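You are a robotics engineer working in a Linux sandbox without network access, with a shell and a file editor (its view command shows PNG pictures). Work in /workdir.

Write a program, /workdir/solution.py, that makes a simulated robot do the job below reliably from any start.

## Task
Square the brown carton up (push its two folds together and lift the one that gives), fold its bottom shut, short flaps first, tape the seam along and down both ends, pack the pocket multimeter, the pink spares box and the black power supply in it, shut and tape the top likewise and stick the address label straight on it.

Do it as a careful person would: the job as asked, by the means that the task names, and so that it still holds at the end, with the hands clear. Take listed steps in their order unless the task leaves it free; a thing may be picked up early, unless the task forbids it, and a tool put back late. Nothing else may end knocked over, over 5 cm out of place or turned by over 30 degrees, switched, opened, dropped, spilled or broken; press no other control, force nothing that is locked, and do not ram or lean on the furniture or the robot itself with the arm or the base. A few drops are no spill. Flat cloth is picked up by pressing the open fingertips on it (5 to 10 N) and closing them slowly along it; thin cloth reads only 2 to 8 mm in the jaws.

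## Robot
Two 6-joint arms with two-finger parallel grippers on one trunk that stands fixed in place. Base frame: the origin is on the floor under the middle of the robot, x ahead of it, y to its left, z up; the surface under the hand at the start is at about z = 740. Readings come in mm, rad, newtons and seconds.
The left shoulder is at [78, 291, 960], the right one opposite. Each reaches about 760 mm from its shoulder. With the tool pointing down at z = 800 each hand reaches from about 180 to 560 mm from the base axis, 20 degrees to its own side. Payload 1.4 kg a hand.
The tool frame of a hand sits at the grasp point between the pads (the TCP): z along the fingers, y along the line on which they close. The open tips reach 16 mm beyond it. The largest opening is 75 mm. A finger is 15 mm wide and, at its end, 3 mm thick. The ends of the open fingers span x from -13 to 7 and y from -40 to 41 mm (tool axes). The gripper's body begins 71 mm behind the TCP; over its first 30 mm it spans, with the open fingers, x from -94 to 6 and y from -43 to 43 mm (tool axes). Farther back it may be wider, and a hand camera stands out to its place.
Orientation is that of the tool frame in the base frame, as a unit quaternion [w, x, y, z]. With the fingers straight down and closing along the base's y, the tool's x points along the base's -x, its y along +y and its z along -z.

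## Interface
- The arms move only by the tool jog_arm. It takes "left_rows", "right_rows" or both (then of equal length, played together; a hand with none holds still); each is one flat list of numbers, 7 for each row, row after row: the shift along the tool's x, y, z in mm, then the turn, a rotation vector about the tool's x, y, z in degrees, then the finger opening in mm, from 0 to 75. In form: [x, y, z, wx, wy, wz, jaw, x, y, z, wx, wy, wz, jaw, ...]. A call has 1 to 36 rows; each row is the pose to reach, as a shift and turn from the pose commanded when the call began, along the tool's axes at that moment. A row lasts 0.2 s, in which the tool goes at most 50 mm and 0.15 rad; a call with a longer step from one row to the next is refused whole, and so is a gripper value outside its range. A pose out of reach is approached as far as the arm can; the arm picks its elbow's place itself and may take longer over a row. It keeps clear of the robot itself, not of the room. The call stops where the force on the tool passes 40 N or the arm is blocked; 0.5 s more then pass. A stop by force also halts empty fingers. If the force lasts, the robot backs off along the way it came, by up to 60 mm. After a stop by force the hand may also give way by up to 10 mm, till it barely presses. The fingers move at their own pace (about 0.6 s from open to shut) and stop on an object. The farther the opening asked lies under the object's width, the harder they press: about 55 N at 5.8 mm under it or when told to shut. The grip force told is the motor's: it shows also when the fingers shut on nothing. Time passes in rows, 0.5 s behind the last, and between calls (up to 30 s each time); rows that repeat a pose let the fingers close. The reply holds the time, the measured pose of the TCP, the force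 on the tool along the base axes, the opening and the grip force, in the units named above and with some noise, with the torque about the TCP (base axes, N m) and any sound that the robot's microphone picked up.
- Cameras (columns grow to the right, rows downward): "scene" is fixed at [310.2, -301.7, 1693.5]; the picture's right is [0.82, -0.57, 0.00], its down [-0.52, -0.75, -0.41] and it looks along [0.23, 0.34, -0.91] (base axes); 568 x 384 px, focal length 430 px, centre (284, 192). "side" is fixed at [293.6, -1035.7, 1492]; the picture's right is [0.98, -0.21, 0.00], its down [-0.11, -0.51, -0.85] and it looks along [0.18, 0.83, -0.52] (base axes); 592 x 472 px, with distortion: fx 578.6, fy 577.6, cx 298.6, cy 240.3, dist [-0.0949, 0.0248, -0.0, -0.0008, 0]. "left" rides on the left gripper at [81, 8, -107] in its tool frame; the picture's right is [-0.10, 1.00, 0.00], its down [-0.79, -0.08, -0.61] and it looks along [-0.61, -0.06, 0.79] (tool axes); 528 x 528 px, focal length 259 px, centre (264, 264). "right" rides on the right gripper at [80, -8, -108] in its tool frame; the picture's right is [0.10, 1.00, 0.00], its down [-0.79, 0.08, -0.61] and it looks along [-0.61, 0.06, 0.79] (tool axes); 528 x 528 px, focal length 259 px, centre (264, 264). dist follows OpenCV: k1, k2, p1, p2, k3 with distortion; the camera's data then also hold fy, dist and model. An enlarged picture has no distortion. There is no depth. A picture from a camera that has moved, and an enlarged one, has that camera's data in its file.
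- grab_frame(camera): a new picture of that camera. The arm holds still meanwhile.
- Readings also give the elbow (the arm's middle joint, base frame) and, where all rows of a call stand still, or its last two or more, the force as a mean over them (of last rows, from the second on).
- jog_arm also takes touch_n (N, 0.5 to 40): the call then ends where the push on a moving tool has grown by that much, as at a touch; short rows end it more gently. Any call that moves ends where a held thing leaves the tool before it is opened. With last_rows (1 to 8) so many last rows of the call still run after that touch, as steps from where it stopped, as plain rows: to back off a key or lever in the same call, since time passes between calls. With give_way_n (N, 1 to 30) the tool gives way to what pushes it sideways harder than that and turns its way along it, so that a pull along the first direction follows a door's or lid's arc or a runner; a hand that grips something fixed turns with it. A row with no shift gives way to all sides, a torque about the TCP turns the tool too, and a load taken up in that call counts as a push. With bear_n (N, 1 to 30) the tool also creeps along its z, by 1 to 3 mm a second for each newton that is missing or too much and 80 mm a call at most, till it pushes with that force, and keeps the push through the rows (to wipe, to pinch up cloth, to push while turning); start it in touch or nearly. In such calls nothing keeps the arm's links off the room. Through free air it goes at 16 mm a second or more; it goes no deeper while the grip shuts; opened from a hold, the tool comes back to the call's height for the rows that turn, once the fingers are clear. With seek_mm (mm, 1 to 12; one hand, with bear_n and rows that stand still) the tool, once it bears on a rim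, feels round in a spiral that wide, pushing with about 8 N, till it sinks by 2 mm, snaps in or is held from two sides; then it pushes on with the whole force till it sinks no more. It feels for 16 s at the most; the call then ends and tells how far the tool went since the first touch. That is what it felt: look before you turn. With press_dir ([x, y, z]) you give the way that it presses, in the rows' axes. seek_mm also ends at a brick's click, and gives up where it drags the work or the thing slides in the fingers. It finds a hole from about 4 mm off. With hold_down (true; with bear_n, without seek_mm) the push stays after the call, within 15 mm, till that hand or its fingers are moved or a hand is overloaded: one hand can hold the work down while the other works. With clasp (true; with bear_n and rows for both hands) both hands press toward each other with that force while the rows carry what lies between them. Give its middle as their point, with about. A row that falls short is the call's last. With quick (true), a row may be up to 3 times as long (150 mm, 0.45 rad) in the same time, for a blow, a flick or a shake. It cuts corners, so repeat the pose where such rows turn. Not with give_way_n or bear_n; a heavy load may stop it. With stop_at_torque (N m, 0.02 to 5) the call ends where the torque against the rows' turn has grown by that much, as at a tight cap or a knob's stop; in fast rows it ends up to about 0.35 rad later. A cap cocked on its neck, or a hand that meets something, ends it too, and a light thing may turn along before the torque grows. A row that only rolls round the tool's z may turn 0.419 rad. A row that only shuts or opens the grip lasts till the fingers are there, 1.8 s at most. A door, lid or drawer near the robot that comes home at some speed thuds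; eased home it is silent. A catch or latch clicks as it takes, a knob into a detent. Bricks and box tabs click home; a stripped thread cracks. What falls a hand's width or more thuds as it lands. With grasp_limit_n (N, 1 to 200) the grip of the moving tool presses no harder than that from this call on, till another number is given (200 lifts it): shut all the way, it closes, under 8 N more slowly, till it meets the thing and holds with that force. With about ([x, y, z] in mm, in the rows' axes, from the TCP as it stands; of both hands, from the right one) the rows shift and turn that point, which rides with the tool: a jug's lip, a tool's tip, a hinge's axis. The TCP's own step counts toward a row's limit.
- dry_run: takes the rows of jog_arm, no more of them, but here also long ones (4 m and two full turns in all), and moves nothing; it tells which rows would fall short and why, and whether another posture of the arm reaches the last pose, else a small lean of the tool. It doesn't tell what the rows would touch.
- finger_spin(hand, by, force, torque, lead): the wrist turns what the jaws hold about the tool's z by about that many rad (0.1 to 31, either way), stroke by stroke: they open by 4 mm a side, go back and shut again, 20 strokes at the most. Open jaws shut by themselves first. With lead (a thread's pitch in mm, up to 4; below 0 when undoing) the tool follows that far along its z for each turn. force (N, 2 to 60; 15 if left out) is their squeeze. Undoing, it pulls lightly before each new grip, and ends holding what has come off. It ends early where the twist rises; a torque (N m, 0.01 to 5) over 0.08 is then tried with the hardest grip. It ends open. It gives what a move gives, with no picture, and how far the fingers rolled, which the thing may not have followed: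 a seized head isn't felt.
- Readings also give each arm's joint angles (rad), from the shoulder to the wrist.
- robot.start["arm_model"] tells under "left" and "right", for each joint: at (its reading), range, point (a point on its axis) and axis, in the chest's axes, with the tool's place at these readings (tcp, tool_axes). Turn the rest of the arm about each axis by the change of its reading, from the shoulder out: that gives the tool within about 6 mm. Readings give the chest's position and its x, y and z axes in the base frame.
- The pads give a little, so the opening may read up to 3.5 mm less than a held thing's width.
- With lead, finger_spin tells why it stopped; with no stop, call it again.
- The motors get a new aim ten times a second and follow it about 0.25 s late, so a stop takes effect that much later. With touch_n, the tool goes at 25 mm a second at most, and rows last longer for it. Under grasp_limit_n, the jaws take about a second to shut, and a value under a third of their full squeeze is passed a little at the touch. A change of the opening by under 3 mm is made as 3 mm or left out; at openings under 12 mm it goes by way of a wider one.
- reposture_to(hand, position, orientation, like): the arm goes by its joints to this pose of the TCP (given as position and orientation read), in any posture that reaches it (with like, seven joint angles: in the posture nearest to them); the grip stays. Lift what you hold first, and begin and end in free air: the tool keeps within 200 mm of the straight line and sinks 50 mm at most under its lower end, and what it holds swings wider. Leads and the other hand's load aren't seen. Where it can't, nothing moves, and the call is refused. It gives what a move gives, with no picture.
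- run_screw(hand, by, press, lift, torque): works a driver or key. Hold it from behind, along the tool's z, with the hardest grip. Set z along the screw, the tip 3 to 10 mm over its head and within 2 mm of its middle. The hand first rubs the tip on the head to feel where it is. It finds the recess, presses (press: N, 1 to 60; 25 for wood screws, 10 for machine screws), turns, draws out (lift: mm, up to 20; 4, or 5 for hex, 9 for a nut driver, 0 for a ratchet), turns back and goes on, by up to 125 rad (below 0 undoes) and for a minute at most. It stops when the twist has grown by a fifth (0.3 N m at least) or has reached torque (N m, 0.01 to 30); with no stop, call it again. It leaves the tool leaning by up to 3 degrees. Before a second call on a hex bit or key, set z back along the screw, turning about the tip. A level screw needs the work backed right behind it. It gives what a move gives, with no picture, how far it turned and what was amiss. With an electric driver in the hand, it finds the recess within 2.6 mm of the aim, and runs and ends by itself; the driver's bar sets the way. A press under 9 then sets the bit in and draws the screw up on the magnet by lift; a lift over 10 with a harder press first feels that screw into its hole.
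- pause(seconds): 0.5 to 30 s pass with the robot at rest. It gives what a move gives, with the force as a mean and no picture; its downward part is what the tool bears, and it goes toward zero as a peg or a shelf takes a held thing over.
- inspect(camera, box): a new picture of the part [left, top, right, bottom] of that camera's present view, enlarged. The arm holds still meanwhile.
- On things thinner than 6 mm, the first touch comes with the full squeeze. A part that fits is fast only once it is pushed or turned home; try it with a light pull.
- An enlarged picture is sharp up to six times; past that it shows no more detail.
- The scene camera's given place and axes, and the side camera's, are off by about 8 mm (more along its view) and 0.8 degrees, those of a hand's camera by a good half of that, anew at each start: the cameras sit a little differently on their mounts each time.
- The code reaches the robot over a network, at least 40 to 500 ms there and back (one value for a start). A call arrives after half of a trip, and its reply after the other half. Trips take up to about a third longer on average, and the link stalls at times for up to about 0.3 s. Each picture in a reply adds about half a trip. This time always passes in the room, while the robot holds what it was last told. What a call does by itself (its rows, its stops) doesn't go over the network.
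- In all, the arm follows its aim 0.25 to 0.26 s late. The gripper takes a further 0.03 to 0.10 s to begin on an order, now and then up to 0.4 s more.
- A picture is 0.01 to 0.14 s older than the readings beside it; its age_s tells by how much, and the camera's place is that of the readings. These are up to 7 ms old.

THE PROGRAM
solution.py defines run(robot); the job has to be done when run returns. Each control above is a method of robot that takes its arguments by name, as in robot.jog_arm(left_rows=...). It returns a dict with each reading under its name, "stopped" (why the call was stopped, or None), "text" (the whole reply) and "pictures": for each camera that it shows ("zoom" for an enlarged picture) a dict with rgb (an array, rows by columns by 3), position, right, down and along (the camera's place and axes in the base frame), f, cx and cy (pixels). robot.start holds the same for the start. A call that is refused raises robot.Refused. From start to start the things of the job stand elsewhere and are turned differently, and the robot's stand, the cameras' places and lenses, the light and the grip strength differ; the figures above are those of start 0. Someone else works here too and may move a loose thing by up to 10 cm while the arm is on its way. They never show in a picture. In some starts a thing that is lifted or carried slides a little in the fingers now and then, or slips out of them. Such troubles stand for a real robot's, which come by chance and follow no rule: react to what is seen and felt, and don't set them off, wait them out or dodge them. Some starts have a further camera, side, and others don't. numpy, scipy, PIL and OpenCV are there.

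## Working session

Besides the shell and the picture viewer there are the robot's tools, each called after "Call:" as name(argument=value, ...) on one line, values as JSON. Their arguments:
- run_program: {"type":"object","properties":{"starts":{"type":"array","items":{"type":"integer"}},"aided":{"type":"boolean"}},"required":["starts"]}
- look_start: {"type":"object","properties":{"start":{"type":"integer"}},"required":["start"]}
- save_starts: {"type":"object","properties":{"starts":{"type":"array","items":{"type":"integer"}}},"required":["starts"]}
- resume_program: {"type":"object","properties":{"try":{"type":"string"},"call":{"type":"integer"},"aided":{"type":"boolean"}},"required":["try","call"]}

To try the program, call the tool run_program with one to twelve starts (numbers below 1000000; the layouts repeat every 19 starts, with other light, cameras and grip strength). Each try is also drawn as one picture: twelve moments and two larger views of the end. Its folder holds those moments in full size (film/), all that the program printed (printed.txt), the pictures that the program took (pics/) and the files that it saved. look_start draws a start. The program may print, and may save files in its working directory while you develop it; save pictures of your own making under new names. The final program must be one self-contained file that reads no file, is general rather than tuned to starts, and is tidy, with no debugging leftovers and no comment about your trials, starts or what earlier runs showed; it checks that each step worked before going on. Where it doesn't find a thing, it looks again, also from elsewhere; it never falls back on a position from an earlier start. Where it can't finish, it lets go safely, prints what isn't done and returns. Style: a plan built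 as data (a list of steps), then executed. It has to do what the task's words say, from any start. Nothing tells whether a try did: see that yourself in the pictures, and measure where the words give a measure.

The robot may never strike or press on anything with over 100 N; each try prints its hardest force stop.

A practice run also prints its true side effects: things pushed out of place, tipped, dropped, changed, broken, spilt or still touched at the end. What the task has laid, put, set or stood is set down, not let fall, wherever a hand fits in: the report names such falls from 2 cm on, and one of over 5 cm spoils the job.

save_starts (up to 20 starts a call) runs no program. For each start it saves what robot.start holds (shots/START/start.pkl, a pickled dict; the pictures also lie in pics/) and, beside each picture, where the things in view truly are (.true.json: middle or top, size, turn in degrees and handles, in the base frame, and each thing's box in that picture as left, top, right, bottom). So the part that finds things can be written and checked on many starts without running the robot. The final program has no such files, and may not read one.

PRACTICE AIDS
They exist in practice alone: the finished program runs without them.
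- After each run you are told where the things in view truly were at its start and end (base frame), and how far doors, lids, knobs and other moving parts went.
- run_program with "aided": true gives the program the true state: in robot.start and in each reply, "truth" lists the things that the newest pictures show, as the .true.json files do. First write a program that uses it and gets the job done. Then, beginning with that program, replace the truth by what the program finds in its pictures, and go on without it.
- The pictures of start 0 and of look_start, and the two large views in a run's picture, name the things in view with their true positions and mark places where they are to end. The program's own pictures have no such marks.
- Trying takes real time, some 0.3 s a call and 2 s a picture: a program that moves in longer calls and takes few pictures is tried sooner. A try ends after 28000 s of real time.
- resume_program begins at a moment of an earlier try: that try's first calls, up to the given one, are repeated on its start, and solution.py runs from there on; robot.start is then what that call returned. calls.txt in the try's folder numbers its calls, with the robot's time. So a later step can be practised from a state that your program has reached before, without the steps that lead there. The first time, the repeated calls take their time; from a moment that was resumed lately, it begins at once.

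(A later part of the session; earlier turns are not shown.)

```bash
cd /workdir; sed -n 300,620p src/steps.py
```

```text
def slide_flat_carton(job):
    rig = job.rig

    def tips(place):
        return {hand.side: upright_as_can_be(hand, place @ vec(x, 0, 10)) for hand, x in ((job.left, -55), (job.right, 190))}

    if flat_place(job) is job.places[FLAT]:
        return
    _, on = job.approach(lambda: [raised(tips(job.places[FLAT]), 110), tips(job.places[FLAT])], functools.partial(job.see, FLAT))
    start, end = job.places[FLAT], flat_place(job)
    job.doubted.add(FLAT)
    rig.move(raised(on, 15), {**raised(on, -5), "speed": 40}, speed=120)
    for part in (0, 0.5, 1, 1):
        key = tips(start.toward(end, part))
        key = {s: Pose((*key[s].p[:2], rig.hands[s].pose.p[2]), key[s].R) for s in SIDES}
        rig.move({**key, "left_push": -UP * 4, "right_push": -UP * 4}, speed=60, rest=1)
        for hand in rig.hands.values() if part else ():
            hand.trim(UP)
    note("drag")
    rig.let_go(*SIDES)
    rig.move(raised(key, 110), speed=120)
    job.know(FLAT, end)
    job.see(FLAT, *SIDES)


def square_up(job):
    """Push the two folds together, lift the right one as it gives, and bend on so far that the carton springs back square."""
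    rig, left, right = job.rig, job.left, job.right
    slide_flat_carton(job)
    _, tips = job.approach(lambda: [raised(fold_tips(job.places[FLAT]), h) for h in (90, 0)], functools.partial(job.see, FLAT))
    job.doubted.add(FLAT)
    place, height = job.places[FLAT], 9.5 + (0, 2, -2)[job.attempt % 3]
    u = place.R[:, 0]
    rig.move(raised(tips, 20), {**raised(tips, -4), "speed": 30}, speed=120)
    note("table", left.pose.p[2], right.pose.p[2])
    tips = {s: Pose((*tips[s].p[:2], rig.hands[s].pose.p[2]), tips[s].R) for s in SIDES}
    rig.move({"left": tips["left"], "left_push": -UP * 3, "right": tips["right"] + UP * (height + 3.5)}, {"right": tips["right"] + UP * height}, speed=30)
    right.trim()
    rig.move({"right": right.goal - u * 32}, speed=30)
    rig.move({**{h.side: Pose(h.pose.p, h.goal.R) for h in (left, right)}, "right_push": -u * 6, "left_push": u * 5 - UP * 3})
    note("between", norm(right.pose.p - left.pose.p), right.pose.p[2] - left.pose.p[2])
    first = {s: Pose(rig.hands[s].pose.p, tips[s].R) for s in SIDES}

    def key(opened, rocked, force):
        """The carton is opened so far, and rocked up by so much about its lower right corner."""
        a = first["left"] + (u * (1 - cos(rocked)) + UP * sin(rocked)) * LONG
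        b = first["right"] + (u * (cos(opened - rocked) - cos(2)) + UP * (sin(opened - rocked) - sin(2))) * WIDE
        push = unit(b.p - a.p) * force
        return {"left": a, "right": b, "left_push": push - UP * 3 * (opened < 40), "right_push": -push}

    rig.move(key(2, 0, 10), speed=70)
    span = norm(right.pose.p - left.pose.p)
    for force in (11, 14, 17, 20):
        rig.move(key(30, 0, force), speed=60, rest=3)
        note("open", force)
        gave = norm(right.pose.p - left.pose.p) < span - 7
        if gave:
            rig.move(key(50, 0, 13), key(65, 0, 10), key(80, 0, 8), key(95, 10, 8), key(110, 25, 8), key(125, 40, 8), key(137, 52, 8), speed=70)
            rig.pause(25)
            note("far")
            rig.move(key(125, 37, 6), key(110, 20, 3), key(95, 5, 1), key(90, 0, 0), speed=70)
            break
    rig.let_go(*SIDES)
    rig.move({"left": left.goal - u * 8 + UP * 40, "right": right.goal + u * 30 + UP * 15}, speed=80)
    if not gave:
        raise Trouble("the fold did not give")
    job.kept_free = work_room(job)
    job.know_carton(lying(place, ON_FLAPS))
    job.see_carton(*SIDES, afresh=True)
    if abs(job.box.skew) > 15:
        raise Trouble("the carton is not square")


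def flap_pinch(along, radius, swing):
    """The TCP in a flap's axes; the fingers come over its free edge, swung toward its left end."""
    return Pose((along, CARD / 2, radius), frame((sin(swing), 0, -cos(swing)), x=(-cos(swing), 0, -sin(swing))))


def carrying(job, pinch):
    """Poses of the far flap by which the carton, however it droops from the pinch, gets to the work place clear of other things."""
    box, hand, others = job.box, job.left, job.rig.things("carton", "table")
    start, end = box.flap("far"), Carton(job.work[box.rim], box.rim).flap("far")
    walls = carried_along(start.inv() @ box.pose, np.vstack([fence(LONG + 8, WIDE + 8, z, 2) for z in (0, 45, 90)]))
    middle = start + UP * 45 if box.stands else start.toward(end, 0.53)
    middle.p[2] = max(middle.p[2], TABLE + math.hypot(box.rim, WIDE) * (not box.stands) + 14)

    def way(lift, back, tilt):
        above, detour = end.turned(end.R[:, 0], tilt) + UP * 45, UP * lift - end.R[:, 1] * back
        return [middle + detour, above + detour, above, end.turned(end.R[:, 0], min(tilt, 0)) + UP * 15, end]

    def cost(detour):
        flaps = [a.toward(b, k / 3) for a, b in zip([start] + way(*detour), way(*detour)[:-1]) for k in (1, 2, 3)]
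        rooms = [clearance(carried_along(f.turned(f.R[:, 0], droop, f @ pinch.p), walls), others) for f in flaps for droop in (-8, 12)]
        rooms += [min(hand.reach(f @ pinch) * 100 - 10, clearance(hand.balls(f @ pinch, 0), others)) for f in flaps]
        return norm(np.minimum(np.subtract(rooms, 12), 0)) + norm(np.subtract(detour, (0, 0, 15))) / 20

    best = min(itertools.product((0, 30, 60), (0, 30, 60), (15, 0, -10)), key=cost)
    note("carry", vec(*best), cost(best), cost((0, 0, 15)))
    return [flap @ pinch for flap in way(*best)]


def stand_up(job):
    """Pinch the far long flap of the empty carton, and swing or carry the carton onto its lower end, at the work place."""
    rig, hand, back, pinches = job.rig, job.left, Pose((0, 0, -70)), []

    def keys():
        box, tilt = job.box, 0 if job.box.stands else 35
        for swing in (45, 52, 58):
            pinches.append(flap_pinch(-20, 56, swing))
            flat = box.flap("far") @ pinches[-1]
            entry, tipped = flat.turned(-box.u, tilt), flat.turned(-box.u, tilt, box.pose @ vec(0, -WIDE / 2, 0))
            if hand.room(entry @ back, 45, alone=True) > -55:
                break
        return [{"left": entry @ back, "left_jaw": 45}, {"left": entry}, {"left": tipped, "left_jaw": 0}]

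    park(job, "right")
    hand.use(ORIGIN)
    _, entry, tipped = job.approach(keys, job.see_carton)
    *way, end = carrying(job, pinches[-1])
    rig.move(entry, speed=80)
    rig.move(tipped, speed=50, rest=5, grasp_limit_n=20)
    note("pinch", hand.width)
    box = job.box
    del rig.world["carton"]
    rig.move(*[{"left": pose} for pose in way], speed=80, turn=25)
    rig.move({"left": end - UP * 2}, speed=30)
    note("down", hand.width)
    rig.move({"left": end}, {"left_jaw": 30, "rows": 3}, {"left": end @ Pose((0, 0, -80))}, speed=80)
    hand.use(TIP)
    job.know_carton(Carton(job.work[box.rim], box.rim, box.skew, **box.folded))
    job.see_carton(*SIDES, afresh=True)


# How a hand pushes a flap: the place on it (along and off its crease), the force, the hand's lean and tilt, and its opening.
Push = collections.namedtuple("Push", "flap along radius force lean tilt jaw", defaults=(0, 0))


def flap_keys(job, pushes, stages):
    """Keys by which the fingertips of both hands follow their flaps from outside; a stage is the two flaps' angles."""
    keys, box = [], job.box
    for stage, gap in [((0, 0), 45), ((0, 0), 12)] + [(stage, 3) for stage in stages]:
        key, angles = {}, {push.flap: max(angle, box.folded[push.flap]) for push, angle in zip(pushes, stage)}
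        for side, s, push in (("right", -1, pushes[1]), ("left", 1, pushes[0])):
            angle, beside = angles[push.flap], job.right.balls(key["right"], 0) if key else None
            face = box.flap(push.flap, angle)
            want = pointing(face @ vec(push.along, CARD + gap, push.radius), box.u * s, min(push.lean, 168 - angle)).turned(box.u, push.tilt)
            key[side] = job.rig.hands[side].ease(want, push.jaw, keys[-1][side] if keys else None, box.bent(**angles).boxes(), beside)
            key[side + "_push"] = -face.R[:, 1] * push.force * min(1, (angle - box.folded[push.flap]) / 28)
            key[side + "_jaw"] = push.jaw
        keys.append(key)
    return keys


def fold(job, keys, name, lag):
    """Follow two flaps; give up if they keep a hand back by more than lag."""
    for part in (keys[1:4], keys[4:6], keys[6:8], keys[8:]):
        job.rig.move(*part, speed=65, rest=1)
        note("fold")
        if part[-1] is not keys[-1] and max(norm(job.left.miss), norm(job.right.miss)) > lag:
            raise Trouble(f"the {name} flaps are caught")


def fold_short_flaps(job):
    """Both at once, along the carton's longer diagonal to bring it square, and far past flat, as they spring back."""
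    rig = job.rig
    stages = [(angle, angle) for angle in (10, 25, 45, 65, 85, 105, 120, 135, 143)]
    keys = job.approach(lambda: flap_keys(job, [Push(name, -1.4 * job.box.skew, 56, 4.0, 33) for name in SIDES], stages), job.follow_carton)
    fold(job, keys, "short", 16)
    rig.pause(12)
    rig.move(*[slack(k) for k in keys[-2:4:-1]], speed=100)
    job.know_carton(Carton(job.box.pose, job.box.rim, left=89, right=88))
    job.see_carton(*SIDES, afresh=True)
    if min(job.box.folded["left"], job.box.folded["right"]) < 70:
        raise Trouble("a short flap still stands up")


def tuck_far_flap(job):
    """The long flaps would catch on short ones that stand proud: keep those down, and bend the far flap over them."""
    rig, pinch, back = job.rig, flap_pinch(-78, 45, 65), Pose((0, 0, -70))

    def keys():
        tips, jaws = pointing(job.box.at(0, -34, -9), job.box.t, 22), job.box.flap("far") @ pinch
        return [{"left": jaws @ back, "left_jaw": 30, "right": tips + UP * 110, "right_jaw": 75},
                {"left": jaws, "right": tips + UP * 35}, {"right": tips, "speed": 40}]

    above, beside, down = job.approach(keys, job.follow_carton)
    bent = lambda angle: job.box.flap("far", angle) @ pinch
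    rig.move(beside, down, {"left_jaw": 0, "rows": 5}, speed=80, grasp_limit_n=25)
    note("held", job.left.width)
    rig.move(*[{"left": bent(angle), "left_push": -UP * 3} for angle in (20, 45, 66)], turn=20, rest=25)
    note("tucked")
    rig.move({"left": bent(37), "left_push": UP * 0}, {"left_jaw": 22, "rows": 3}, {"left": bent(37) @ back, "right": above["right"]}, speed=90)
    job.know_carton(job.box.bent(far=36, left=89, right=89))
    job.see_carton(*SIDES, afresh=True)
    if job.box.folded["far"] < 12:
        raise Trouble("the far flap did not bend")


def fold_long_flaps(job):
    """One finger of the left hand lays the far flap flat; the other then backs the far wall while the right hand folds the near flap."""
    rig, far, near = job.rig, Push("far", -14, 44, 7.6, 48, -22, 62), Push("near", -14, 52, 7.6, 48)
    stages = ((50, 4), (62, 6), (76, 6), (90, 6), (90, 22), (90, 45), (90, 65), (90, 80), (90, 92))
    job.left.use(TIP + vec(0, -far.jaw / 2, 0))
    keys = job.approach(lambda: flap_keys(job, (far, near), stages), job.follow_carton)
    t = job.box.t
    for key in keys[5:]:
        key["left"], key["left_push"] = key["left"] - t * 10 * (key is not keys[5]), -t * (key["right_push"] @ t) - UP * 11
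    fold(job, keys, "long", 24)
    rig.pause(10)
    rig.move(*[{"left": a["left"], "right": b["right"], "left_push": UP * 0, "right_push": UP * 0} for a, b in zip(keys[4:1:-1], keys[9:6:-1])],
             raised({"left": keys[2]["left"], "right": keys[7]["right"]}, 25), speed=80)
    job.left.use(TIP)
    job.know_carton(job.box.bent(near=52, far=52))
    job.see_carton(*SIDES, afresh=True)
    if min(job.box.folded["near"], job.box.folded["far"]) < 40:
        raise Trouble("a long flap still stands up")


def hold_flaps(job):
    """Press both long flaps flat with the left hand's open fingers, near the left end."""
    def key(angle, gap, force):
        box = job.box
        _, y, z = box.pose.inv() @ (box.flap("far", angle) @ vec(0, CARD + gap, 56))
        return {"left": pointing(box.pose @ vec(-70, 0, z), box.u, 45), "left_jaw": 2 * y - 3, "left_push": -UP * force}

    job.approach(lambda: [{**key(44, 8, 0), **raised(key(44, 8, 0), 40)}], job.follow_carton)
    job.rig.move(key(44, 8, 0), key(52, 2, 0), key(64, 2, 6), key(80, 2, 12), key(90, 2, 15), speed=40)
    job.know_carton(job.box.bent(**dict.fromkeys(job.box.folded, 90)))


def hold_aside(job, passing):
    """Take the left hand off the seam and let it steady the carton from the far side, clear of the roller's passing poses."""
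    rig, box, hand = job.rig, job.box, job.left
    swept, others = np.vstack([job.right.balls(pose) for pose in passing]), rig.things("carton", "table")
    holds = [pointing(box.at(x, 57, CARD), heading(bearing(box.u) + askew), lean) @ level((0, 0, 0), roll)
             for roll in (0, -6, 6, -12) for lean in (50, 56, 63) for x in (-82, -55) for askew in (-45, -30, -60)]
    hold = max(holds, key=lambda pose: min(hand.reach(pose) / 0.25, apart(hand.balls(pose, 0), swept) / 15,
                                           clearance(hand.balls(pose, 0), others) / 12, 1.2))
    note("aside", box.pose.inv() @ hold.p, hold.R[:, 1] @ UP, hand.reach(hold) * 10, apart(hand.balls(hold, 0), swept), clearance(hand.balls(hold, 0), others))
    rig.move({"left": hand.goal + UP * 8, "left_push": UP * 0}, {"left": hand.goal + UP * 35 - box.u * 15}, speed=60)
    rig.travel("left", hold + UP * 35, 0)
    rig.move({"left": hold - UP * 3}, {"left_push": -UP * 16}, speed=50)


LEGS = {ON_FLAPS: -51, ON_BOTTOM: -46}


def roller_at(box, x, z, tilt):
    """The roller's pose in the plane of the seam; at tilt 0 the gun's nose points down, at more toward the carton's left."""
    return Pose(box.at(x, 0, z), frame(-box.t, x=-UP * cos(tilt) - box.u * sin(tilt)))


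def tape(job):
    """One strip: up the right end, along the seam and down the left end."""
    rig, gun = job.rig, job.right
    wall, top, leg = LONG / 2 + CARD + 12, CARD + 12, LEGS[job.box.rim]

    def key(x, z, tilt, push=(0, 0)):
        return {"right": roller_at(job.box, x, z, tilt), "right_push": job.box.u * push[0] + UP * push[1]}

    def roll(*keys):
        rig.move(*keys, speed=40, rest=1)
        note("tape", job.box.pose.inv() @ gun.pose.p - UP * job.box.rim)

    if not lay_gun_ready(job):
        raise Trouble("the tape gun is out of reach")
    pick_up(job, gun, GUN, handle_grip())
    rig.travel("right", roller_at(job.box, wall + 50, 20, 12))
    hold_flaps(job)
    job.see_held(gun)
    roll(key(wall + 30, leg, 12), key(wall + 8, leg, 12))
    roll(key(wall - 4, leg, 12), key(wall - 4, leg, 12, (-5, 0)))
    roll(key(wall - 4, -16, 12, (-5, 0.7)), key(wall - 4, -5, 12, (-4, 1)))
    if not rig.heard("rip"):
        raise Trouble("the tape does not take on the right end")
    roll(key(wall, 0, 12, (-1, 1)), key(wall - 3, top, 10, (-0.5, 0.5)), key(104, top + 5, 8))
    for _ in range(3):
        if norm(gun.miss) > 4:
            gun.trim()
            roll(key(104, top + 5, 8))
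    roll(key(104, top - 2, 8), key(104, top - 2, 8, (0, -8)))
    gun.bias = np.zeros(6)
    roll(key(85, top, 3, (-1.3, -9)))
    roll(key(55, top, -5, (-1.3, -9)), key(10, top, -10, (-1.3, -9)))
    hold_aside(job, [key(*k)["right"] for k in ((15, top, -10), (-45, top, -28), (-90, top, -50), (-wall, top, -58), (-wall, leg, -58))])
    job.see_held(gun)
    roll(key(-45, top, -28, (-1.5, -9)), key(-90, top, -50, (-1.5, -7)))
    on_top = gun.pose.p[2]
    for x in range(-98, -190, -7):
        roll(key(x, top, -58, (-1.5, -7)))
        if gun.pose.p[2] < on_top - 10:
            break
    roll(key(-3 - wall, -14, -58), key(2 - wall, -14, -58, (6, 0)))
    roll(key(2 - wall, leg, -58, (6, 0)))
    unrolled = rig.heard("rip")
    roll(key(-wall - 15, leg - 2, -50), key(-wall - 30, leg - 4, -30), key(-wall - 80, leg - 4, -20))
    rig.move({"left": job.left.goal + UP * 10, "left_push": UP * 0}, {"left": job.left.goal @ Pose((0, 0, -60))}, speed=80)
    park(job, "left")
    rig.move({"right": gun.goal + UP * 110}, speed=120)
    put_down(job, gun, job.places[GUN])
    if not unrolled:
        raise Trouble("the tape did not take on the left end")
    check_tape(job)
    job.taped.add(job.box.rim)


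def check_tape(job):
    """Each hand looks at its end of the carton: there has to be tape all along the seam and down both ends."""
    seen = collections.defaultdict(list)
    for _ in range(3):
        for side, s, askew in zip(SIDES, (-1, 1), ((-35, 35), (-62, -30))):
            job.step_back(side, job.box.at(s * LONG / 2, 0, -20), 240, (35, 65), bearing(-s * job.box.u) + vec(*askew))
        job.see_carton(*SIDES)
        box = job.box
        parts = {"seam": ([box.at(x, 0, CARD) for x in range(-98, 99, 14)], UP),
                 **{side + " end": ([box.at(s * (LONG / 2 + CARD + 3), 0, z) for z in (-14, -23, -32)], s * box.u) for side, s in zip(SIDES, (-1, 1))}}
        for view, (name, (points, outward)) in itertools.product([job.snapshot(side) for side in SIDES], parts.items()):
            seen[name].append(tape_shows(view, box, np.array(points), outward))
        best = {name: np.fmax.reduce(rows) for name, rows in seen.items()}
        note("orange", *(v * 10 for v in best.values()))
        if all(np.all(v > TAPE_HUE) for v in best.values()):
```

View /workdir/runs/071_start28/s067_trouble_scene.png

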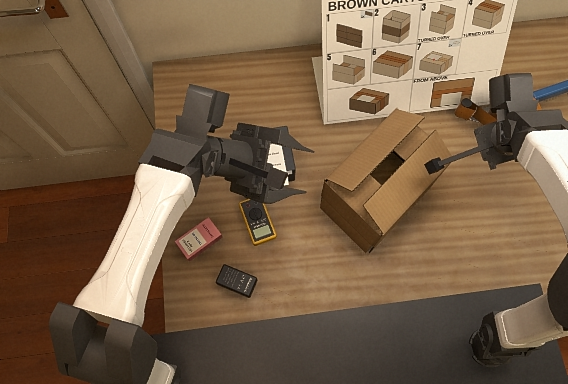

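```bash
cd /workdir; sed -n 620,890p src/steps.py
```

```text
        if all(np.all(v > TAPE_HUE) for v in best.values()):
            return
    for name, v in best.items():
        if np.any(v < TAPE_HUE):
            raise Trouble(f"there is tape missing on the {name}")


CLASP_AXES = {"left": pointing(UP, vec(1, 0, 0), 66).R, "right": frame((-0.75, 0.5, -0.45), x=(-0.25, -0.8, -0.55))}


def clasp_keys(job, stages):
    """Keys for the closed fingertips of both hands at the carton's end walls; a stage is (carton, point on its axis, gap, force).
    The rest of each hand keeps clear of the plane of its wall."""
    keys = []
    for box, point, gap, force in stages:
        key, half = {}, LONG / 2 + CARD + max(gap, 2)
        swept = [block(Pose(point, box.place.R), (-half, half), (-165, 165), (-165, 165))]
        for side, s in zip(SIDES, (1, -1)):
            want = Pose(point - box.u * s * half, box.place.R @ CLASP_AXES[side])
            want = job.rig.hands[side].ease(want, 0, keys[-1][side] if keys else None, swept)
            key[side], key[side + "_push"] = want - box.u * s * min(gap - 2, 0), box.u * s * force
        keys.append(key)
    return keys


def slide_carton(job):
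    """Bring the standing carton to the work place: while it is empty and open by its far flap, else clasped by its ends."""
    if not job.packed and job.box.folded["far"] < 12:
        return stand_up(job)
    moved = lambda part: job.box.moved(job.box.pose.toward(job.work[job.box.rim], part))
    stages = ((0, 40, 0), (0, 15, 0), (0, -4, 0), *((k / 4, -4, 6) for k in range(5)), (1, 0, 0), (1, 30, 0))
    keys = job.approach(lambda: clasp_keys(job, [(moved(part), moved(part).at(0, 0, -40), *rest) for part, *rest in stages]), job.see_carton)
    job.rig.move(*keys[1:-2], speed=40, turn=15)
    for hand in (job.left, job.right):
        hand.trim(moved(1).u)
    job.rig.move(keys[-3], rest=3)
    note("slid")
    job.left.bias = job.right.bias = np.zeros(6)
    job.rig.move(*keys[-2:], speed=60)
    job.know_carton(moved(1))
    job.see_carton(*SIDES, afresh=True)


def lay_down(job):
    """Clasp the carton off its middle and lift it: it swings between the fingertips, and is set down with its taped end away."""
    rig, clasp, others = job.rig, vec(0, -40, 113), job.rig.things("carton", "table")
    outline = np.vstack([fence(LONG, HIGH + FLAP, z, 4) - (0, FLAP / 2, 0, 0) for z in (10, 80, 160)])
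    spots = [level(job.work[ON_BOTTOM] @ vec(0, ahead, 0), yaw) for ahead in range(0, 71, 10) for yaw in (-56, -62, -68)]
    end = lying(max(spots, key=lambda s: min(clearance(carried_along(s, outline), others), 20) - abs(s.p[0] - 470) / 8
                    - abs(bearing(s.R[:, 0]) + 62) / 3), ON_BOTTOM)

    def stage(part, height, gap=-4, force=8):
        first, last = job.box.pose @ clasp, end.pose @ vec(0, -clasp[1], ON_BOTTOM + FLAP - clasp[2])
        point = (first + (last - first) * part) * vec(1, 1, 0) + UP * (TABLE + height)
        return job.box.moved(job.box.place.toward(end.place, part)), point, gap, force

    stages = ((0, 113, 40, 0), (0, 113, 15, 0), (0, 113, -4, 0), (0, 113), (0.15, 140), (0.35, 170), (0.5, 180), (0.75, 150), (1, 117),
              (1, 117, 0, 0), (1, 120, 30, 0))
    keys = job.approach(lambda: clasp_keys(job, [stage(*s) for s in stages]), job.follow_carton)
    for part in (keys[1:4], keys[4:5], keys[5:7], keys[7:9], keys[9:]):
        rig.move(*part, speed=50, turn=20, rest=3)
        note("roll")
    unturned = job.box.moved(end.place)
    job.know_carton(end)
    job.see_carton(*SIDES, afresh=True, or_else=[Carton(end.place, ON_BOTTOM), unturned])


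# Where an item goes on the carton's floor, how it is gripped for that, and how far the hand tilts to fit in between the flaps.
Slot = collections.namedtuple("Slot", "x y lean along tilt")
SLOTS = {METER: Slot(3, 7, 0, 0, 11), SPARES: Slot(-38, 31, -8, 26, 19), SUPPLY: Slot(58, 31, 32, 0, 18)}


def packing_grips(name):
    return [item_grip(name, SLOTS[name].lean, SLOTS[name].along, turn=turn) for turn in (0, 180)]


def packing_grip(job, name, place):
    return max(((grip_room(job.right, name, place @ g), g) for g in packing_grips(name)), key=lambda g: g[0])


def over_floor(job, x, y, z, tilt):
    return job.box.pose @ Pose((x, y, 2 * CARD + z), rot((1, 0, 0), tilt))


def look_inside(job, name):
    """Look down into the carton for an item; tells whether it is to be seen there."""
    job.approach(lambda: [{"right": over_floor(job, 8, 0, 205, 10) @ pointing(UP * 0, vec(1, 0, 0), -8), "right_jaw": 75}], job.see_carton)
    place = job.box.place
    others = job.box.boxes() + [INSIDE_LOOKS[n].at(place @ p).boxes[0] for n, p in job.packed.items() if n != name]
    sighting = locate([job.snapshot("right")], INSIDE_LOOKS[name], place @ job.packed.get(name, ORIGIN), 90, 90, others)
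    if sighting.sure:
        job.packed[name] = place.inv() @ sighting.found
        job.doubted.discard(name)
        job.rig.world.pop(name, None)
        note("inside", job.packed[name].p[:2], bearing(job.packed[name].R[:, 0]))
    return sighting.sure


def hand_over(job, name):
    """Bring an item to where the right hand can grip it for packing; if need be, first to where that hand gets at it at all."""
    ways = [grip for hand, grip in item_ways(job, name, (0, 12, -12), (0, 15, -15, 30, -30, 45, -45)) if hand is job.right]
    handy = [lambda spot, least=least: packing_grip(job, name, spot)[0] > least for least in (1.8, 1.3)]
    within_reach = lambda spot: any(grip_room(job.right, name, spot @ grip) > 1.7 for grip in ways)
    for _ in range(4):
        if packing_grip(job, name, job.places[name])[0] > 1:
            return
        if not (shift_item(job, name, *handy) or shift_item(job, name, within_reach) or drag_item(job, name)):
            break
    raise Trouble(f"the {name} is out of reach")


def pack(job, name):
    """The right hand lays an item on the carton's floor."""
    rig, hand, slot, width = job.rig, job.right, SLOTS[name], ITEMS[name][1]
    hand_over(job, name)
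    grip = packing_grip(job, name, job.places[name])[1]
    pick_up(job, hand, name, grip)
    turn = level((0, 0, 0), 0 if grip.R[0, 0] < 0 else 180)
    key = lambda height: {"right": over_floor(job, slot.x, slot.y, height + width / 2 * sin(slot.tilt), slot.tilt) @ turn}
    job.approach(lambda: [key(190)], job.follow_carton)
    job.see_held(hand)
    if max(np.divide(grip.gap(hand.tool.inv()), (14, 12))) > 1:
        raise Trouble(f"the {name} has slid in the fingers")
    rig.move(key(180), key(55), speed=70)
    note("in")
    if norm(hand.miss) > 10:
        raise Trouble("the hand is caught in the carton")
    rig.go(key(2), touch_n=15)
    note("down", hand.width)
    if not job.still_holds(hand):
        raise Trouble(f"the {name} has slipped out of the fingers")
    release(job, hand, width + 8)
    rig.move({"right": hand.goal + UP * 185}, speed=90)
    note("out")
    hand.use(TIP)
    job.packed[name] = Pose((slot.x, slot.y, 0))
    job.doubted.discard(name)
    look_inside(job, name)


def meter_is_aside(job):
    place = job.packed[METER]
    return len(job.packed) > 1 or max((place @ rectangle(*ITEMS[METER]))[:, 1]) < -9


def push_meter_aside(job):
    """The hand gets down only in the far half of the carton: push the multimeter to the near wall, at last by opening the fingers."""
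    def keys():
        y = np.clip(job.packed[METER].p[1], -30, 10)
        stages = ((y + 44, 195, 0), (y + 44, 11, 0), (10, 11, 0), *((10, 11, jaw) for jaw in (14, 26, 38, 48)), (12, 195, 30))
        return [{"right": over_floor(job, 3, y, z, 9 + y / 4) @ pointing(UP * 0, vec(1, 0, 0), 0), "right_jaw": jaw, "rows": 2}
                for y, z, jaw in stages]

    _, down, *pushes, out = job.approach(keys, job.follow_carton)
    job.rig.move(down, speed=70)
    note("beside")
    job.rig.move(*pushes, speed=25)
    note("pushed")
    job.rig.move(out, speed=90)
    if not look_inside(job, METER):
        raise Trouble("the multimeter is not to be seen in the carton")


def label_grip(swing, camera):
    """The fingertips in the label's axes, above and below the end that stands out from the feeder."""
    return PINCH @ level((0, 0, 0), swing) @ Pose((0, 0, 0), frame((0, 1, 0), x=(camera, 0, 0)))


def label_place(box):
    """Where the label's pinched end belongs: it lies along the seam, on the far flap."""
    return Pose(box.at(PINCH.p[1], 31, CARD), frame(UP, y=box.u))


def laying(box, slope, pitch):
    """The label's pinched end, pitched down, while its free end is at its place; the line between them has this slope."""
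    return (label_place(box) + box.u * (97 - 95.5 * cos(slope)) + UP * 95.5 * sin(slope)).turned(box.t, pitch)


def laying_pitch(job, tool):
    """The least pitch at which the left hand can lay the label that it holds at this point, or None."""
    hand = job.left
    for pitch in range(25, 51, 5):
        poses = [laying(job.box, slope, pitch) @ tool.inv() @ hand.tool + UP * 25 * (slope > 40) for slope in (pitch / 5 + 4, 60)]
        if all(hand.reach(p) > 0.17 and clearance(arm_balls("left", p @ hand.tool.inv(), 0), job.rig.things()) > 6 for p in poses):
            return pitch


def take_label(job):
    rig, hand, tools = job.rig, job.left, []

    def keys():
        place, ways = job.places[LABEL], itertools.product(range(15, 71, 5), range(-45, 31, 15), (-1, 1))
        for pitch, swing, camera in sorted(ways, key=lambda way: way[0] + abs(way[1]) / 2):
            tips, jaw = place @ label_grip(swing, camera).turned((-1, 0, 0), pitch), 18 + pitch / 2
            shifts = (0, 18 - 18 * cos(pitch), 18 * sin(pitch)), (0, 10, 45), (0, 0, 120)
            poses = [tips @ Pose((0, 0, -45)), tips, *(tips + place.R @ shift for shift in shifts)]
            tools.append(TIP @ label_grip(swing, camera).inv() @ PINCH)
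            if all(hand.reach(p) > 0.17 and hand.room(p, jaw, but=(LABEL,), alone=True) > 8 for p in poses) and laying_pitch(job, tools[-1]):
                note("way", pitch, swing, camera, laying_pitch(job, tools[-1]))
                return [{"left": p, "left_jaw": jaw * (k < 2)} for k, p in enumerate(poses)]
        raise Trouble("the label is out of reach")

    _, around, shut, *peeled = job.approach(keys, lambda _: job.see(LABEL, "right", afresh=True))
    job.doubted.add(LABEL)
    rig.move(around, speed=40, rest=0)
    rig.move(shut, speed=20, rest=5, grasp_limit_n=HOLDS[LABEL].force)
    note("pinched", hand.width)
    park(job, "right")
    rig.move(*peeled, speed=40)
    rig.world["feeder"] = rig.world[LABEL][:1]
    job.hold(hand, LABEL, PINCH @ tools[-1].inv())
    job.doubted.discard(LABEL)


def dab(job, along, across=0, jaw=0, tilt=0):
    """Keys by which the right hand presses straight down on the label; rubbing would drag the carton along."""
    hand, box = job.right, job.box
    poses = [pointing(label_place(box) @ vec(across, along, 2), box.t, lean).turned(box.t, tilt) for lean in range(0, 40, 5)]
    pose = next((p for p in poses if hand.reach(p + UP * 60) > 0.25), poses[-1])
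    return [{"right": pose + UP * 12, "right_jaw": jaw}, {"right": pose - UP * 4, "speed": 40},
            {"right_push": -UP * 8, "rows": 2}, {"rows": 4}, {"right_push": UP * 0, "rows": 2}, {"right": pose + UP * 12}]


def lay_label(job):
    """Set the label's free end down first and lay the rest after it; the right hand holds it while the left slips out."""
    rig, hand = job.rig, job.left

    def keys():
        pitch = laying_pitch(job, hand.tool) or 40
        way = [laying(job.box, slope, pitch) for slope in np.linspace(pitch + 18, pitch / 5, 6)]
        return [{"left": pose} for pose in (way[0] + UP * 30, *way)]

    def see(_):
        job.step_back("right", hand.goal @ vec(0, 50, -30), 260, (15, 45))
        job.see_label_held()
        return job.see_carton("right")

    _, above, *down = job.approach(keys, see)
    far, middle = dab(job, 80, tilt=15), dab(job, 47, tilt=15)
    rig.travel("right", far[0]["right"] + UP * 40 + job.box.u * 20, 0)
    rig.move(above, speed=50)
    hand.trim()
    rig.move(*down, speed=30)
    note("laid")
    rig.move(*far, *middle[:4], speed=70)
    note("pressed")
    dsnap("pressed")
    hand.held = hand.carried = None
    job.labelled = 1
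    rig.move({"left": hand.goal + UP * 6, "left_jaw": 14, "rows": 4}, {"left": hand.goal @ Pose((0, -60, 6))}, speed=25)
    hand.use(TIP)
    rig.move(*middle[4:], speed=70)
    note("away")


def press_label(job):
    """Press the label down, along its middle and its edges, and see that it lies flat and straight."""
    park(job, "left")
    job.approach(lambda: [raised(dab(job, 40)[0], 70)], job.see_carton)
    for across in (0, -26, 26):
        job.rig.move(*(key for along in (78, 40, 2) for key in dab(job, along, across, 18)), speed=70)
        note("dabbed")
    for side in SIDES:
        job.step_back(side, job.box.at(), 270, (30, 50))
    job.see_carton(*SIDES)
    place = label_place(job.box)
    sighting, bends = locate_label([job.snapshot(side) for side in SIDES], place, 0)
    note("label", sighting.edges * 100, (place.inv() @ sighting.found).p, np.degrees(rotvec(place.R.T @ sighting.found.R)), bends)
    if not sighting.sure or max(np.abs(bends)) > 6 or max(np.divide(place.gap(sighting.found), (15, 6))) > 1:
        raise Trouble("the label does not lie flat and straight")
    job.labelled = 2
```

```bash
cd /workdir; cat tools/lab.py; cat src/world.py
```

```text
# offline helpers: exec(open('/workdir/tools/lab.py').read())
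import sys,glob; sys.path.insert(0,'/workdir/tools')
from load import load; import os; os.makedirs('/tmp/w',exist_ok=True); os.chdir('/tmp/w'); load(globals())
ALL=pickle.load(open('/workdir/tools/layouts.pkl','rb'))
EDGES=[300,154,310,180,150,194,150,300,290,150,230,156,335,320,296,345,220,290,196]
class R0:
    Refused=ZeroDivisionError
    start=pickle.load(open('/workdir/shots/0/start.pkl','rb'))
def newjob(n=None):
    job=Job(Rig(R0)); JOB[0]=job
    if n is not None:
        for k,p in unpk(ALL[n]).items(): job.know(FLAT if k=='carton' else k,p)
        job.edge=EDGES[n]; job.gun_home=job.places[GUN]
    return job
def lv(run,n):
    f=glob.glob(f'/workdir/runs/{run}/p{n:03d}_*.png')[0]; d=pickle.load(open(f[:-3]+'pkl','rb'))
    v=View.__new__(View); v.__dict__.update(unpk(d['view'])); v.rgb=np.array(Image.open(f).convert('RGB')); v.free=np.unpackbits(d['free'])[:528*528].reshape(528,528)
    shade=np.log(cv2.GaussianBlur(v.rgb.astype(np.float32),(0,0),0.8)+8); v.shade,v.edges=shade-v.wood(shade,unpk(d['world']).get('carton',())),edge_map(shade,v.free); v.n=n
    v.d={k:unpk(x) for k,x in d.items() if k not in('view','free')}; v.others=[b for k,bs in v.d['world'].items() if k not in('carton','table') for b in bs]; return v
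def draw(v,*outlines,crop=None,k=1,others=()):
    im=cv2.resize(v.rgb,None,fx=k,fy=k,interpolation=cv2.INTER_CUBIC)
    for o,c in zip(outlines,[(255,0,0),(0,255,0),(0,200,255)]):
        for u in v.project(o.points[v.shows(o.points,[*o.boxes,*others])]): cv2.circle(im,tuple(int(x) for x in (u+.5)*k),1,c,-1)
    if crop is not None:
        c=np.clip(v.project(crop[0]),crop[1],528-crop[1]).astype(int)*k; r=crop[1]*k; im=im[c[1]-r:c[1]+r,c[0]-r:c[0]+r]
    return im
def tile(ims,cols=4,out='/workdir/v/a.png'):
    h,w=max(i.shape[0] for i in ims),max(i.shape[1] for i in ims); W=np.zeros((h*((len(ims)+cols-1)//cols),w*cols,3),np.uint8)
    for j,i in enumerate(ims): W[j//cols*h:j//cols*h+i.shape[0],j%cols*w:j%cols*w+i.shape[1]]=i
    Image.fromarray(W).save(out)
def held_view(run,n):
    v=lv(run,n); h=v.d['hands'][v.side]
    class RG: now=v.d['now']
    h.rig=RG; return v,h
def atmark(run,name):
    job=begin(R0,run,name); return job
def topview(job,extra=(),k=0.9):
    im=np.full((int(620*k),int(1150*k),3),255,np.uint8); P=lambda p:(int((480-p[1])*k),int((760-p[0])*k))
    for b in (job.kept_free if job.kept_free is not None else ()): cv2.circle(im,P(b),int(b[3]*k),(235,235,200),-1)
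    for name,bs in job.rig.world.items():
        for b in bs if name!='table' else ():
            c=np.array([P(b.pose@(b.half*s)) for s in itertools.product((-1,1),repeat=3)],np.int32); cv2.polylines(im,[cv2.convexHull(c)],True,{METER:(200,160,0),SPARES:(255,0,160),SUPPLY:(0,0,0)}.get(name,(90,90,255)),1+(name in ITEMS))
    cv2.line(im,P((job.edge,480)),P((job.edge,-670)),(0,160,0)); cv2.line(im,P((140,job.brink)),P((760,job.brink)),(0,160,0))
    for p in extra: cv2.circle(im,P(p),2,(255,0,0),-1)
    return im
class Box:
    def __init__(self, pose, size):
        self.pose, self.half = pose, np.array(size, float) / 2

    def distance(self, points):
        q = np.abs((points - self.pose.p) @ self.pose.R) - self.half
        return np.linalg.norm(np.maximum(q, 0), axis=-1) + np.minimum(q.max(-1), 0)

    def at(self, place):
        return Box(place @ self.pose, 2 * self.half)


def block(pose, x, y, z):
    """A box given by its spans along the axes of a pose."""
    spans = np.array([x, y, z], float)
    return Box(pose @ Pose(spans.mean(1)), np.abs(spans[:, 1] - spans[:, 0]))


def level(p, yaw):
    return Pose(p, rot(UP, yaw))


def string_of_balls(a, b, radius, step=None, n=None):
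    n = n or max(1, math.ceil(norm(np.subtract(b, a)) / (step or radius)))
    return np.column_stack([np.linspace(a, b, n + 1), np.full(n + 1, radius)])


@functools.lru_cache(None)
def hand_balls(side, jaw):
    """The hand as balls (x, y, z, radius) in the TCP's axes."""
    eye = (86, 8 if side == "left" else -8, -114)
    parts = [string_of_balls((-43, 0, -120), (-43, 0, -165), 34), string_of_balls((-10, 0, -135), eye, 8, 16), [(*eye, 19)]]
    for s in (-1, 1):
        for f in np.linspace(0, 1, 8):
            for y in (jaw / 2 + 1.5, jaw / 2 + 1.5 + 20 * f):
                parts.append(string_of_balls((6, s * y, 15 - 86 * f), (-7 - 86 * f, s * y, 15 - 86 * f), 1.5, 16))
        for y in (15, 42):
            parts.append(string_of_balls((-8, s * y, -86), (-80, s * y, -86), 15))
    return np.vstack(parts)


def arm_balls(side, tcp, jaw, carried=None):
    """Hand, wrist and arm as balls in the base frame."""
    balls = hand_balls(side, round(jaw / 5) * 5)
    if carried is not None:
        balls = np.vstack([balls, carried])
    q = joints_for(side, tcp.p, tcp.R)[0]
    r = heading(math.degrees(q[0]) * (-1 if side == "left" else 1))
    along = lambda pitch: r * math.sin(pitch) + UP * math.cos(pitch)
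    elbow = vec(60, 300 if side == "left" else -300, 960) + r * 20 + along(q[1]) * UPPER
    knuckle = tcp @ vec(-CRANK, 0, -HAND)
    link, out = along(q[1] + q[2] + q[3]), along(q[1] + q[2] + q[3] - math.pi / 2)
    wrist, motor = knuckle - link * WRIST, Pose(knuckle, np.column_stack([link, cross(out, link), out]))
    return np.vstack([carried_along(tcp, balls), carried_along(motor, MOTOR_BALLS),
                      string_of_balls(knuckle, wrist, 42, n=2), string_of_balls(wrist, elbow, 44, n=FOREARM_BALLS - 1)])


def clearance(balls, boxes):
    return min((np.min(b.distance(balls[:, :3]) - balls[:, 3]) for b in boxes), default=500.0)


def apart(balls, others):
    return np.min(cdist(balls[:, :3], others[:, :3]) - balls[:, 3:] - others[:, 3])


TABLE_TOP = block(ORIGIN, (-500, 1500), (-1500, 1500), (0, TABLE))
STAND = [block(ORIGIN, (-300, 168), (-450, 450), (0, 884)), *(block(ORIGIN, (0, 120), (s * 245, s * 355), (0, 1005)) for s in (-1, 1))]
TRUNK_FRONT, FOREARM_BALLS = 95.0, 7
MOTOR_BALLS = np.array([(19 * cos(a), 19 * sin(a), z, 15) for a in range(0, 360, 60) for z in (52, 79)])

LONG, WIDE, HIGH, FLAP, CARD = 220.0, 150.0, 96.0, 76.0, 3.5
ON_FLAPS, ON_BOTTOM = HIGH + FLAP, HIGH + CARD


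class Carton:
    """The opened carton. Its pose lies in the middle of its lower end, x to the right, z to its upper end;
    rim is the height of the upper creases, skew how far it is out of square, folded how far the upper flaps are bent in."""
    PLACES = {"left": (-1, 0), "right": (1, 0), "near": (0, -1), "far": (0, 1)}

    def __init__(self, pose, rim, skew=0.0, **folded):
        self.pose, self.rim, self.skew = pose, rim, skew
        self.folded = {**dict.fromkeys(self.PLACES, 0.0), **folded}
        self.u, self.t = pose.R[:, 0], cross(UP, pose.R[:, 0])
        self.stands, self.flat = pose.R[2, 2] > 0.7, min(self.folded["near"], self.folded["far"]) > 84
        self.place = level((*(pose @ vec(0, 0, rim - HIGH / 2))[:2], TABLE), bearing(self.u))

    def bent(self, **folded):
        return Carton(self.pose, self.rim, self.skew, **{**self.folded, **folded})

    def moved(self, pose):
        return Carton(pose, self.rim, self.skew, **self.folded)

    def loose(self):
        """The flaps that have been bent and lie uppermost, unless they are held flat."""
        bent = [name for name, angle in self.folded.items() if angle > 15 and not self.flat]
        return [name for name in bent if name not in SIDES] or bent

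    def at(self, x=0.0, y=0.0, z=0.0):
        return self.pose @ vec(x, y, self.rim + z)

    def holds(self, point):
        """Whether a point lies between the walls or the upright flaps."""
        return block(self.pose, (-LONG / 2, LONG / 2), (-WIDE / 2, WIDE / 2), (0, self.rim + FLAP)).distance(point) < 0

    def flap(self, name, angle=None):
        """A flap's pose: in the middle of its crease, y outward from its face, z toward its free edge."""
        (x, y), s, c = self.PLACES[name], sin(self.skew), cos(self.skew)
        out, up = self.pose.R @ vec(x * c, y - x * s, 0), self.pose.R[:, 2]
        upright = Pose(self.at(x * LONG / 2 + y * s * WIDE / 2, y * c * WIDE / 2, -CARD * abs(x)), frame(up, y=out))
        return upright.turned(cross(out, up), self.folded[name] if angle is None else angle)

    def leaf(self, name, angle=None):
        half = (WIDE if self.PLACES[name][0] else LONG) / 2 - 3
        return block(self.flap(name, angle), (-half, half), (0, CARD), (0, FLAP))

    def boxes(self):
        parts = []
        for name, (x, _) in self.PLACES.items():
            crease, half, wall = self.flap(name, 0), (WIDE if x else LONG) / 2, HIGH - 2 * CARD * abs(x)
            parts.append(block(crease, (-half, half), (0, CARD), (-wall, 0)))
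            if not (self.flat and x):
                parts.append(self.leaf(name))
            if self.rim == ON_FLAPS:
                parts.append(block(crease, (3 - half, half - 3), (0, CARD), (-wall - FLAP, -wall)))
        if self.rim == ON_BOTTOM:
            parts.append(block(self.pose, (-LONG / 2, LONG / 2), (-WIDE / 2, WIDE / 2), (0, 2 * CARD)))
        return parts


def lying(place, rim, skew=0.0):
    """The carton on its side with the upper end toward the robot; place is on the table under the middle of its walls."""
    return Carton(place @ Pose((0, rim - HIGH / 2, WIDE / 2 * cos(skew) + CARD), rot((1, 0, 0), 90)), rim, skew)


def flat_carton(place, opened=2.0):
    """The panels of the carton lying on its front wall; place is under the middle of that wall, x toward the right fold."""
    boxes, corner = [], place @ Pose((-LONG / 2, 0, CARD + 1))
    for length, turn in ((LONG, opened), (WIDE, 180 - opened), (LONG, opened), (WIDE, 0)):
        crease = HIGH / 2 - (CARD if length == WIDE else 0)
        boxes.append(block(corner, (0, length), (-crease, crease), (-CARD, 0)))
        boxes += [block(corner, (3, length - 3), (s * crease, s * (crease + FLAP)), (-CARD, 0)) for s in (-1, 1)]
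        corner = corner @ Pose((length, 0, 0), rot((0, -1, 0), turn))
    return boxes


def brick(x, y, z):
    return block(ORIGIN, (-x / 2, x / 2), (-y / 2, y / 2), (0, z))


def carried_along(place, balls):
    return np.column_stack([place @ balls[:, :3], balls[:, 3]])


FLAT, GUN, LABEL, LEAFLET = "flat carton", "tape gun", "address label", "leaflet"
METER, SPARES, SUPPLY = "pocket multimeter", "pink spares box", "black power supply"
ITEMS = {METER: (105.0, 55.0, 29.0), SPARES: (90.0, 50.0, 28.0), SUPPLY: (80.0, 45.0, 30.0)}
LABEL_HEIGHT, SHEET = 75.0, Pose((0, 0, 0), rot((-1, 0, 0), 28))
PINCH = Pose((0, -40, LABEL_HEIGHT))
LABEL_BALLS = np.vstack([string_of_balls(PINCH @ (x, 0, 0), PINCH @ (x, 85, -14), 18) for x in (-22, 22)])

# Each thing's axes start on the table: under an item's middle (x along it), the label's middle (y into the feeder),
# the middle of the leaflet's foot (y backward) and the middle of the gun's roll (x toward its nose).
BODIES = {**{name: [brick(*size)] for name, size in ITEMS.items()},
          FLAT: [block(ORIGIN, (-110, 260), (-124, 124), (0, 13))],
          LABEL: [block(ORIGIN, (-60, 60), (-33, 85), (0, 76)), block(ORIGIN, (-39, 39), (-58, 0), (73, 77))],
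          LEAFLET: [block(SHEET, (-210, 210), (0, 100), (0, 300))],
          GUN: [block(level((0, 0, 0), yaw), (-52, 52), (-24, 24), (0, 56)) for yaw in (0, 45, 90, 135)]
          + [block(ORIGIN, (-186, -55), (-37, -13), (0, 46)), block(level((0, 0, 0), -30), (50, 132), (-14, 24), (0, 58))]}
ROLLER, HANDLE = Pose((103.5, -61, 30)), vec(-88, -25.5, 26)
GUN_BALLS = np.vstack([[(28 * cos(a), 28 * sin(a), 30, 27) for a in range(0, 360, 45)],
                       string_of_balls((-175, -25, 30), (-60, -25, 30), 16), string_of_balls((104, -61, 10), (104, -61, 46), 12),
                       string_of_balls((88, -38, 8), (88, -38, 50), 7), string_of_balls((-55, -40, 3), (95, -60, 3), 5, 15)])


def item_balls(name):
    length, width, height = ITEMS[name]
    r = height / 2
    return np.vstack([string_of_balls((r - length / 2, y, r), (length / 2 - r, y, r), r) for y in (r - width / 2, width / 2 - r)])


# How a thing is held: its width at the grip, the opening and the force for it, its shape, its working point and its load.
Hold = collections.namedtuple("Hold", "width opening force balls point load")
HOLDS = {**{name: Hold(size[1] - 2, size[1] + 20, 22, item_balls(name), ORIGIN, (1.0, UP * 15)) for name, size in ITEMS.items()},
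         GUN: Hold(22, 60, 200, GUN_BALLS, ROLLER, (4.0, vec(-105, 50, -5))), LABEL: Hold(0, 14, 20, LABEL_BALLS, PINCH, None)}
```

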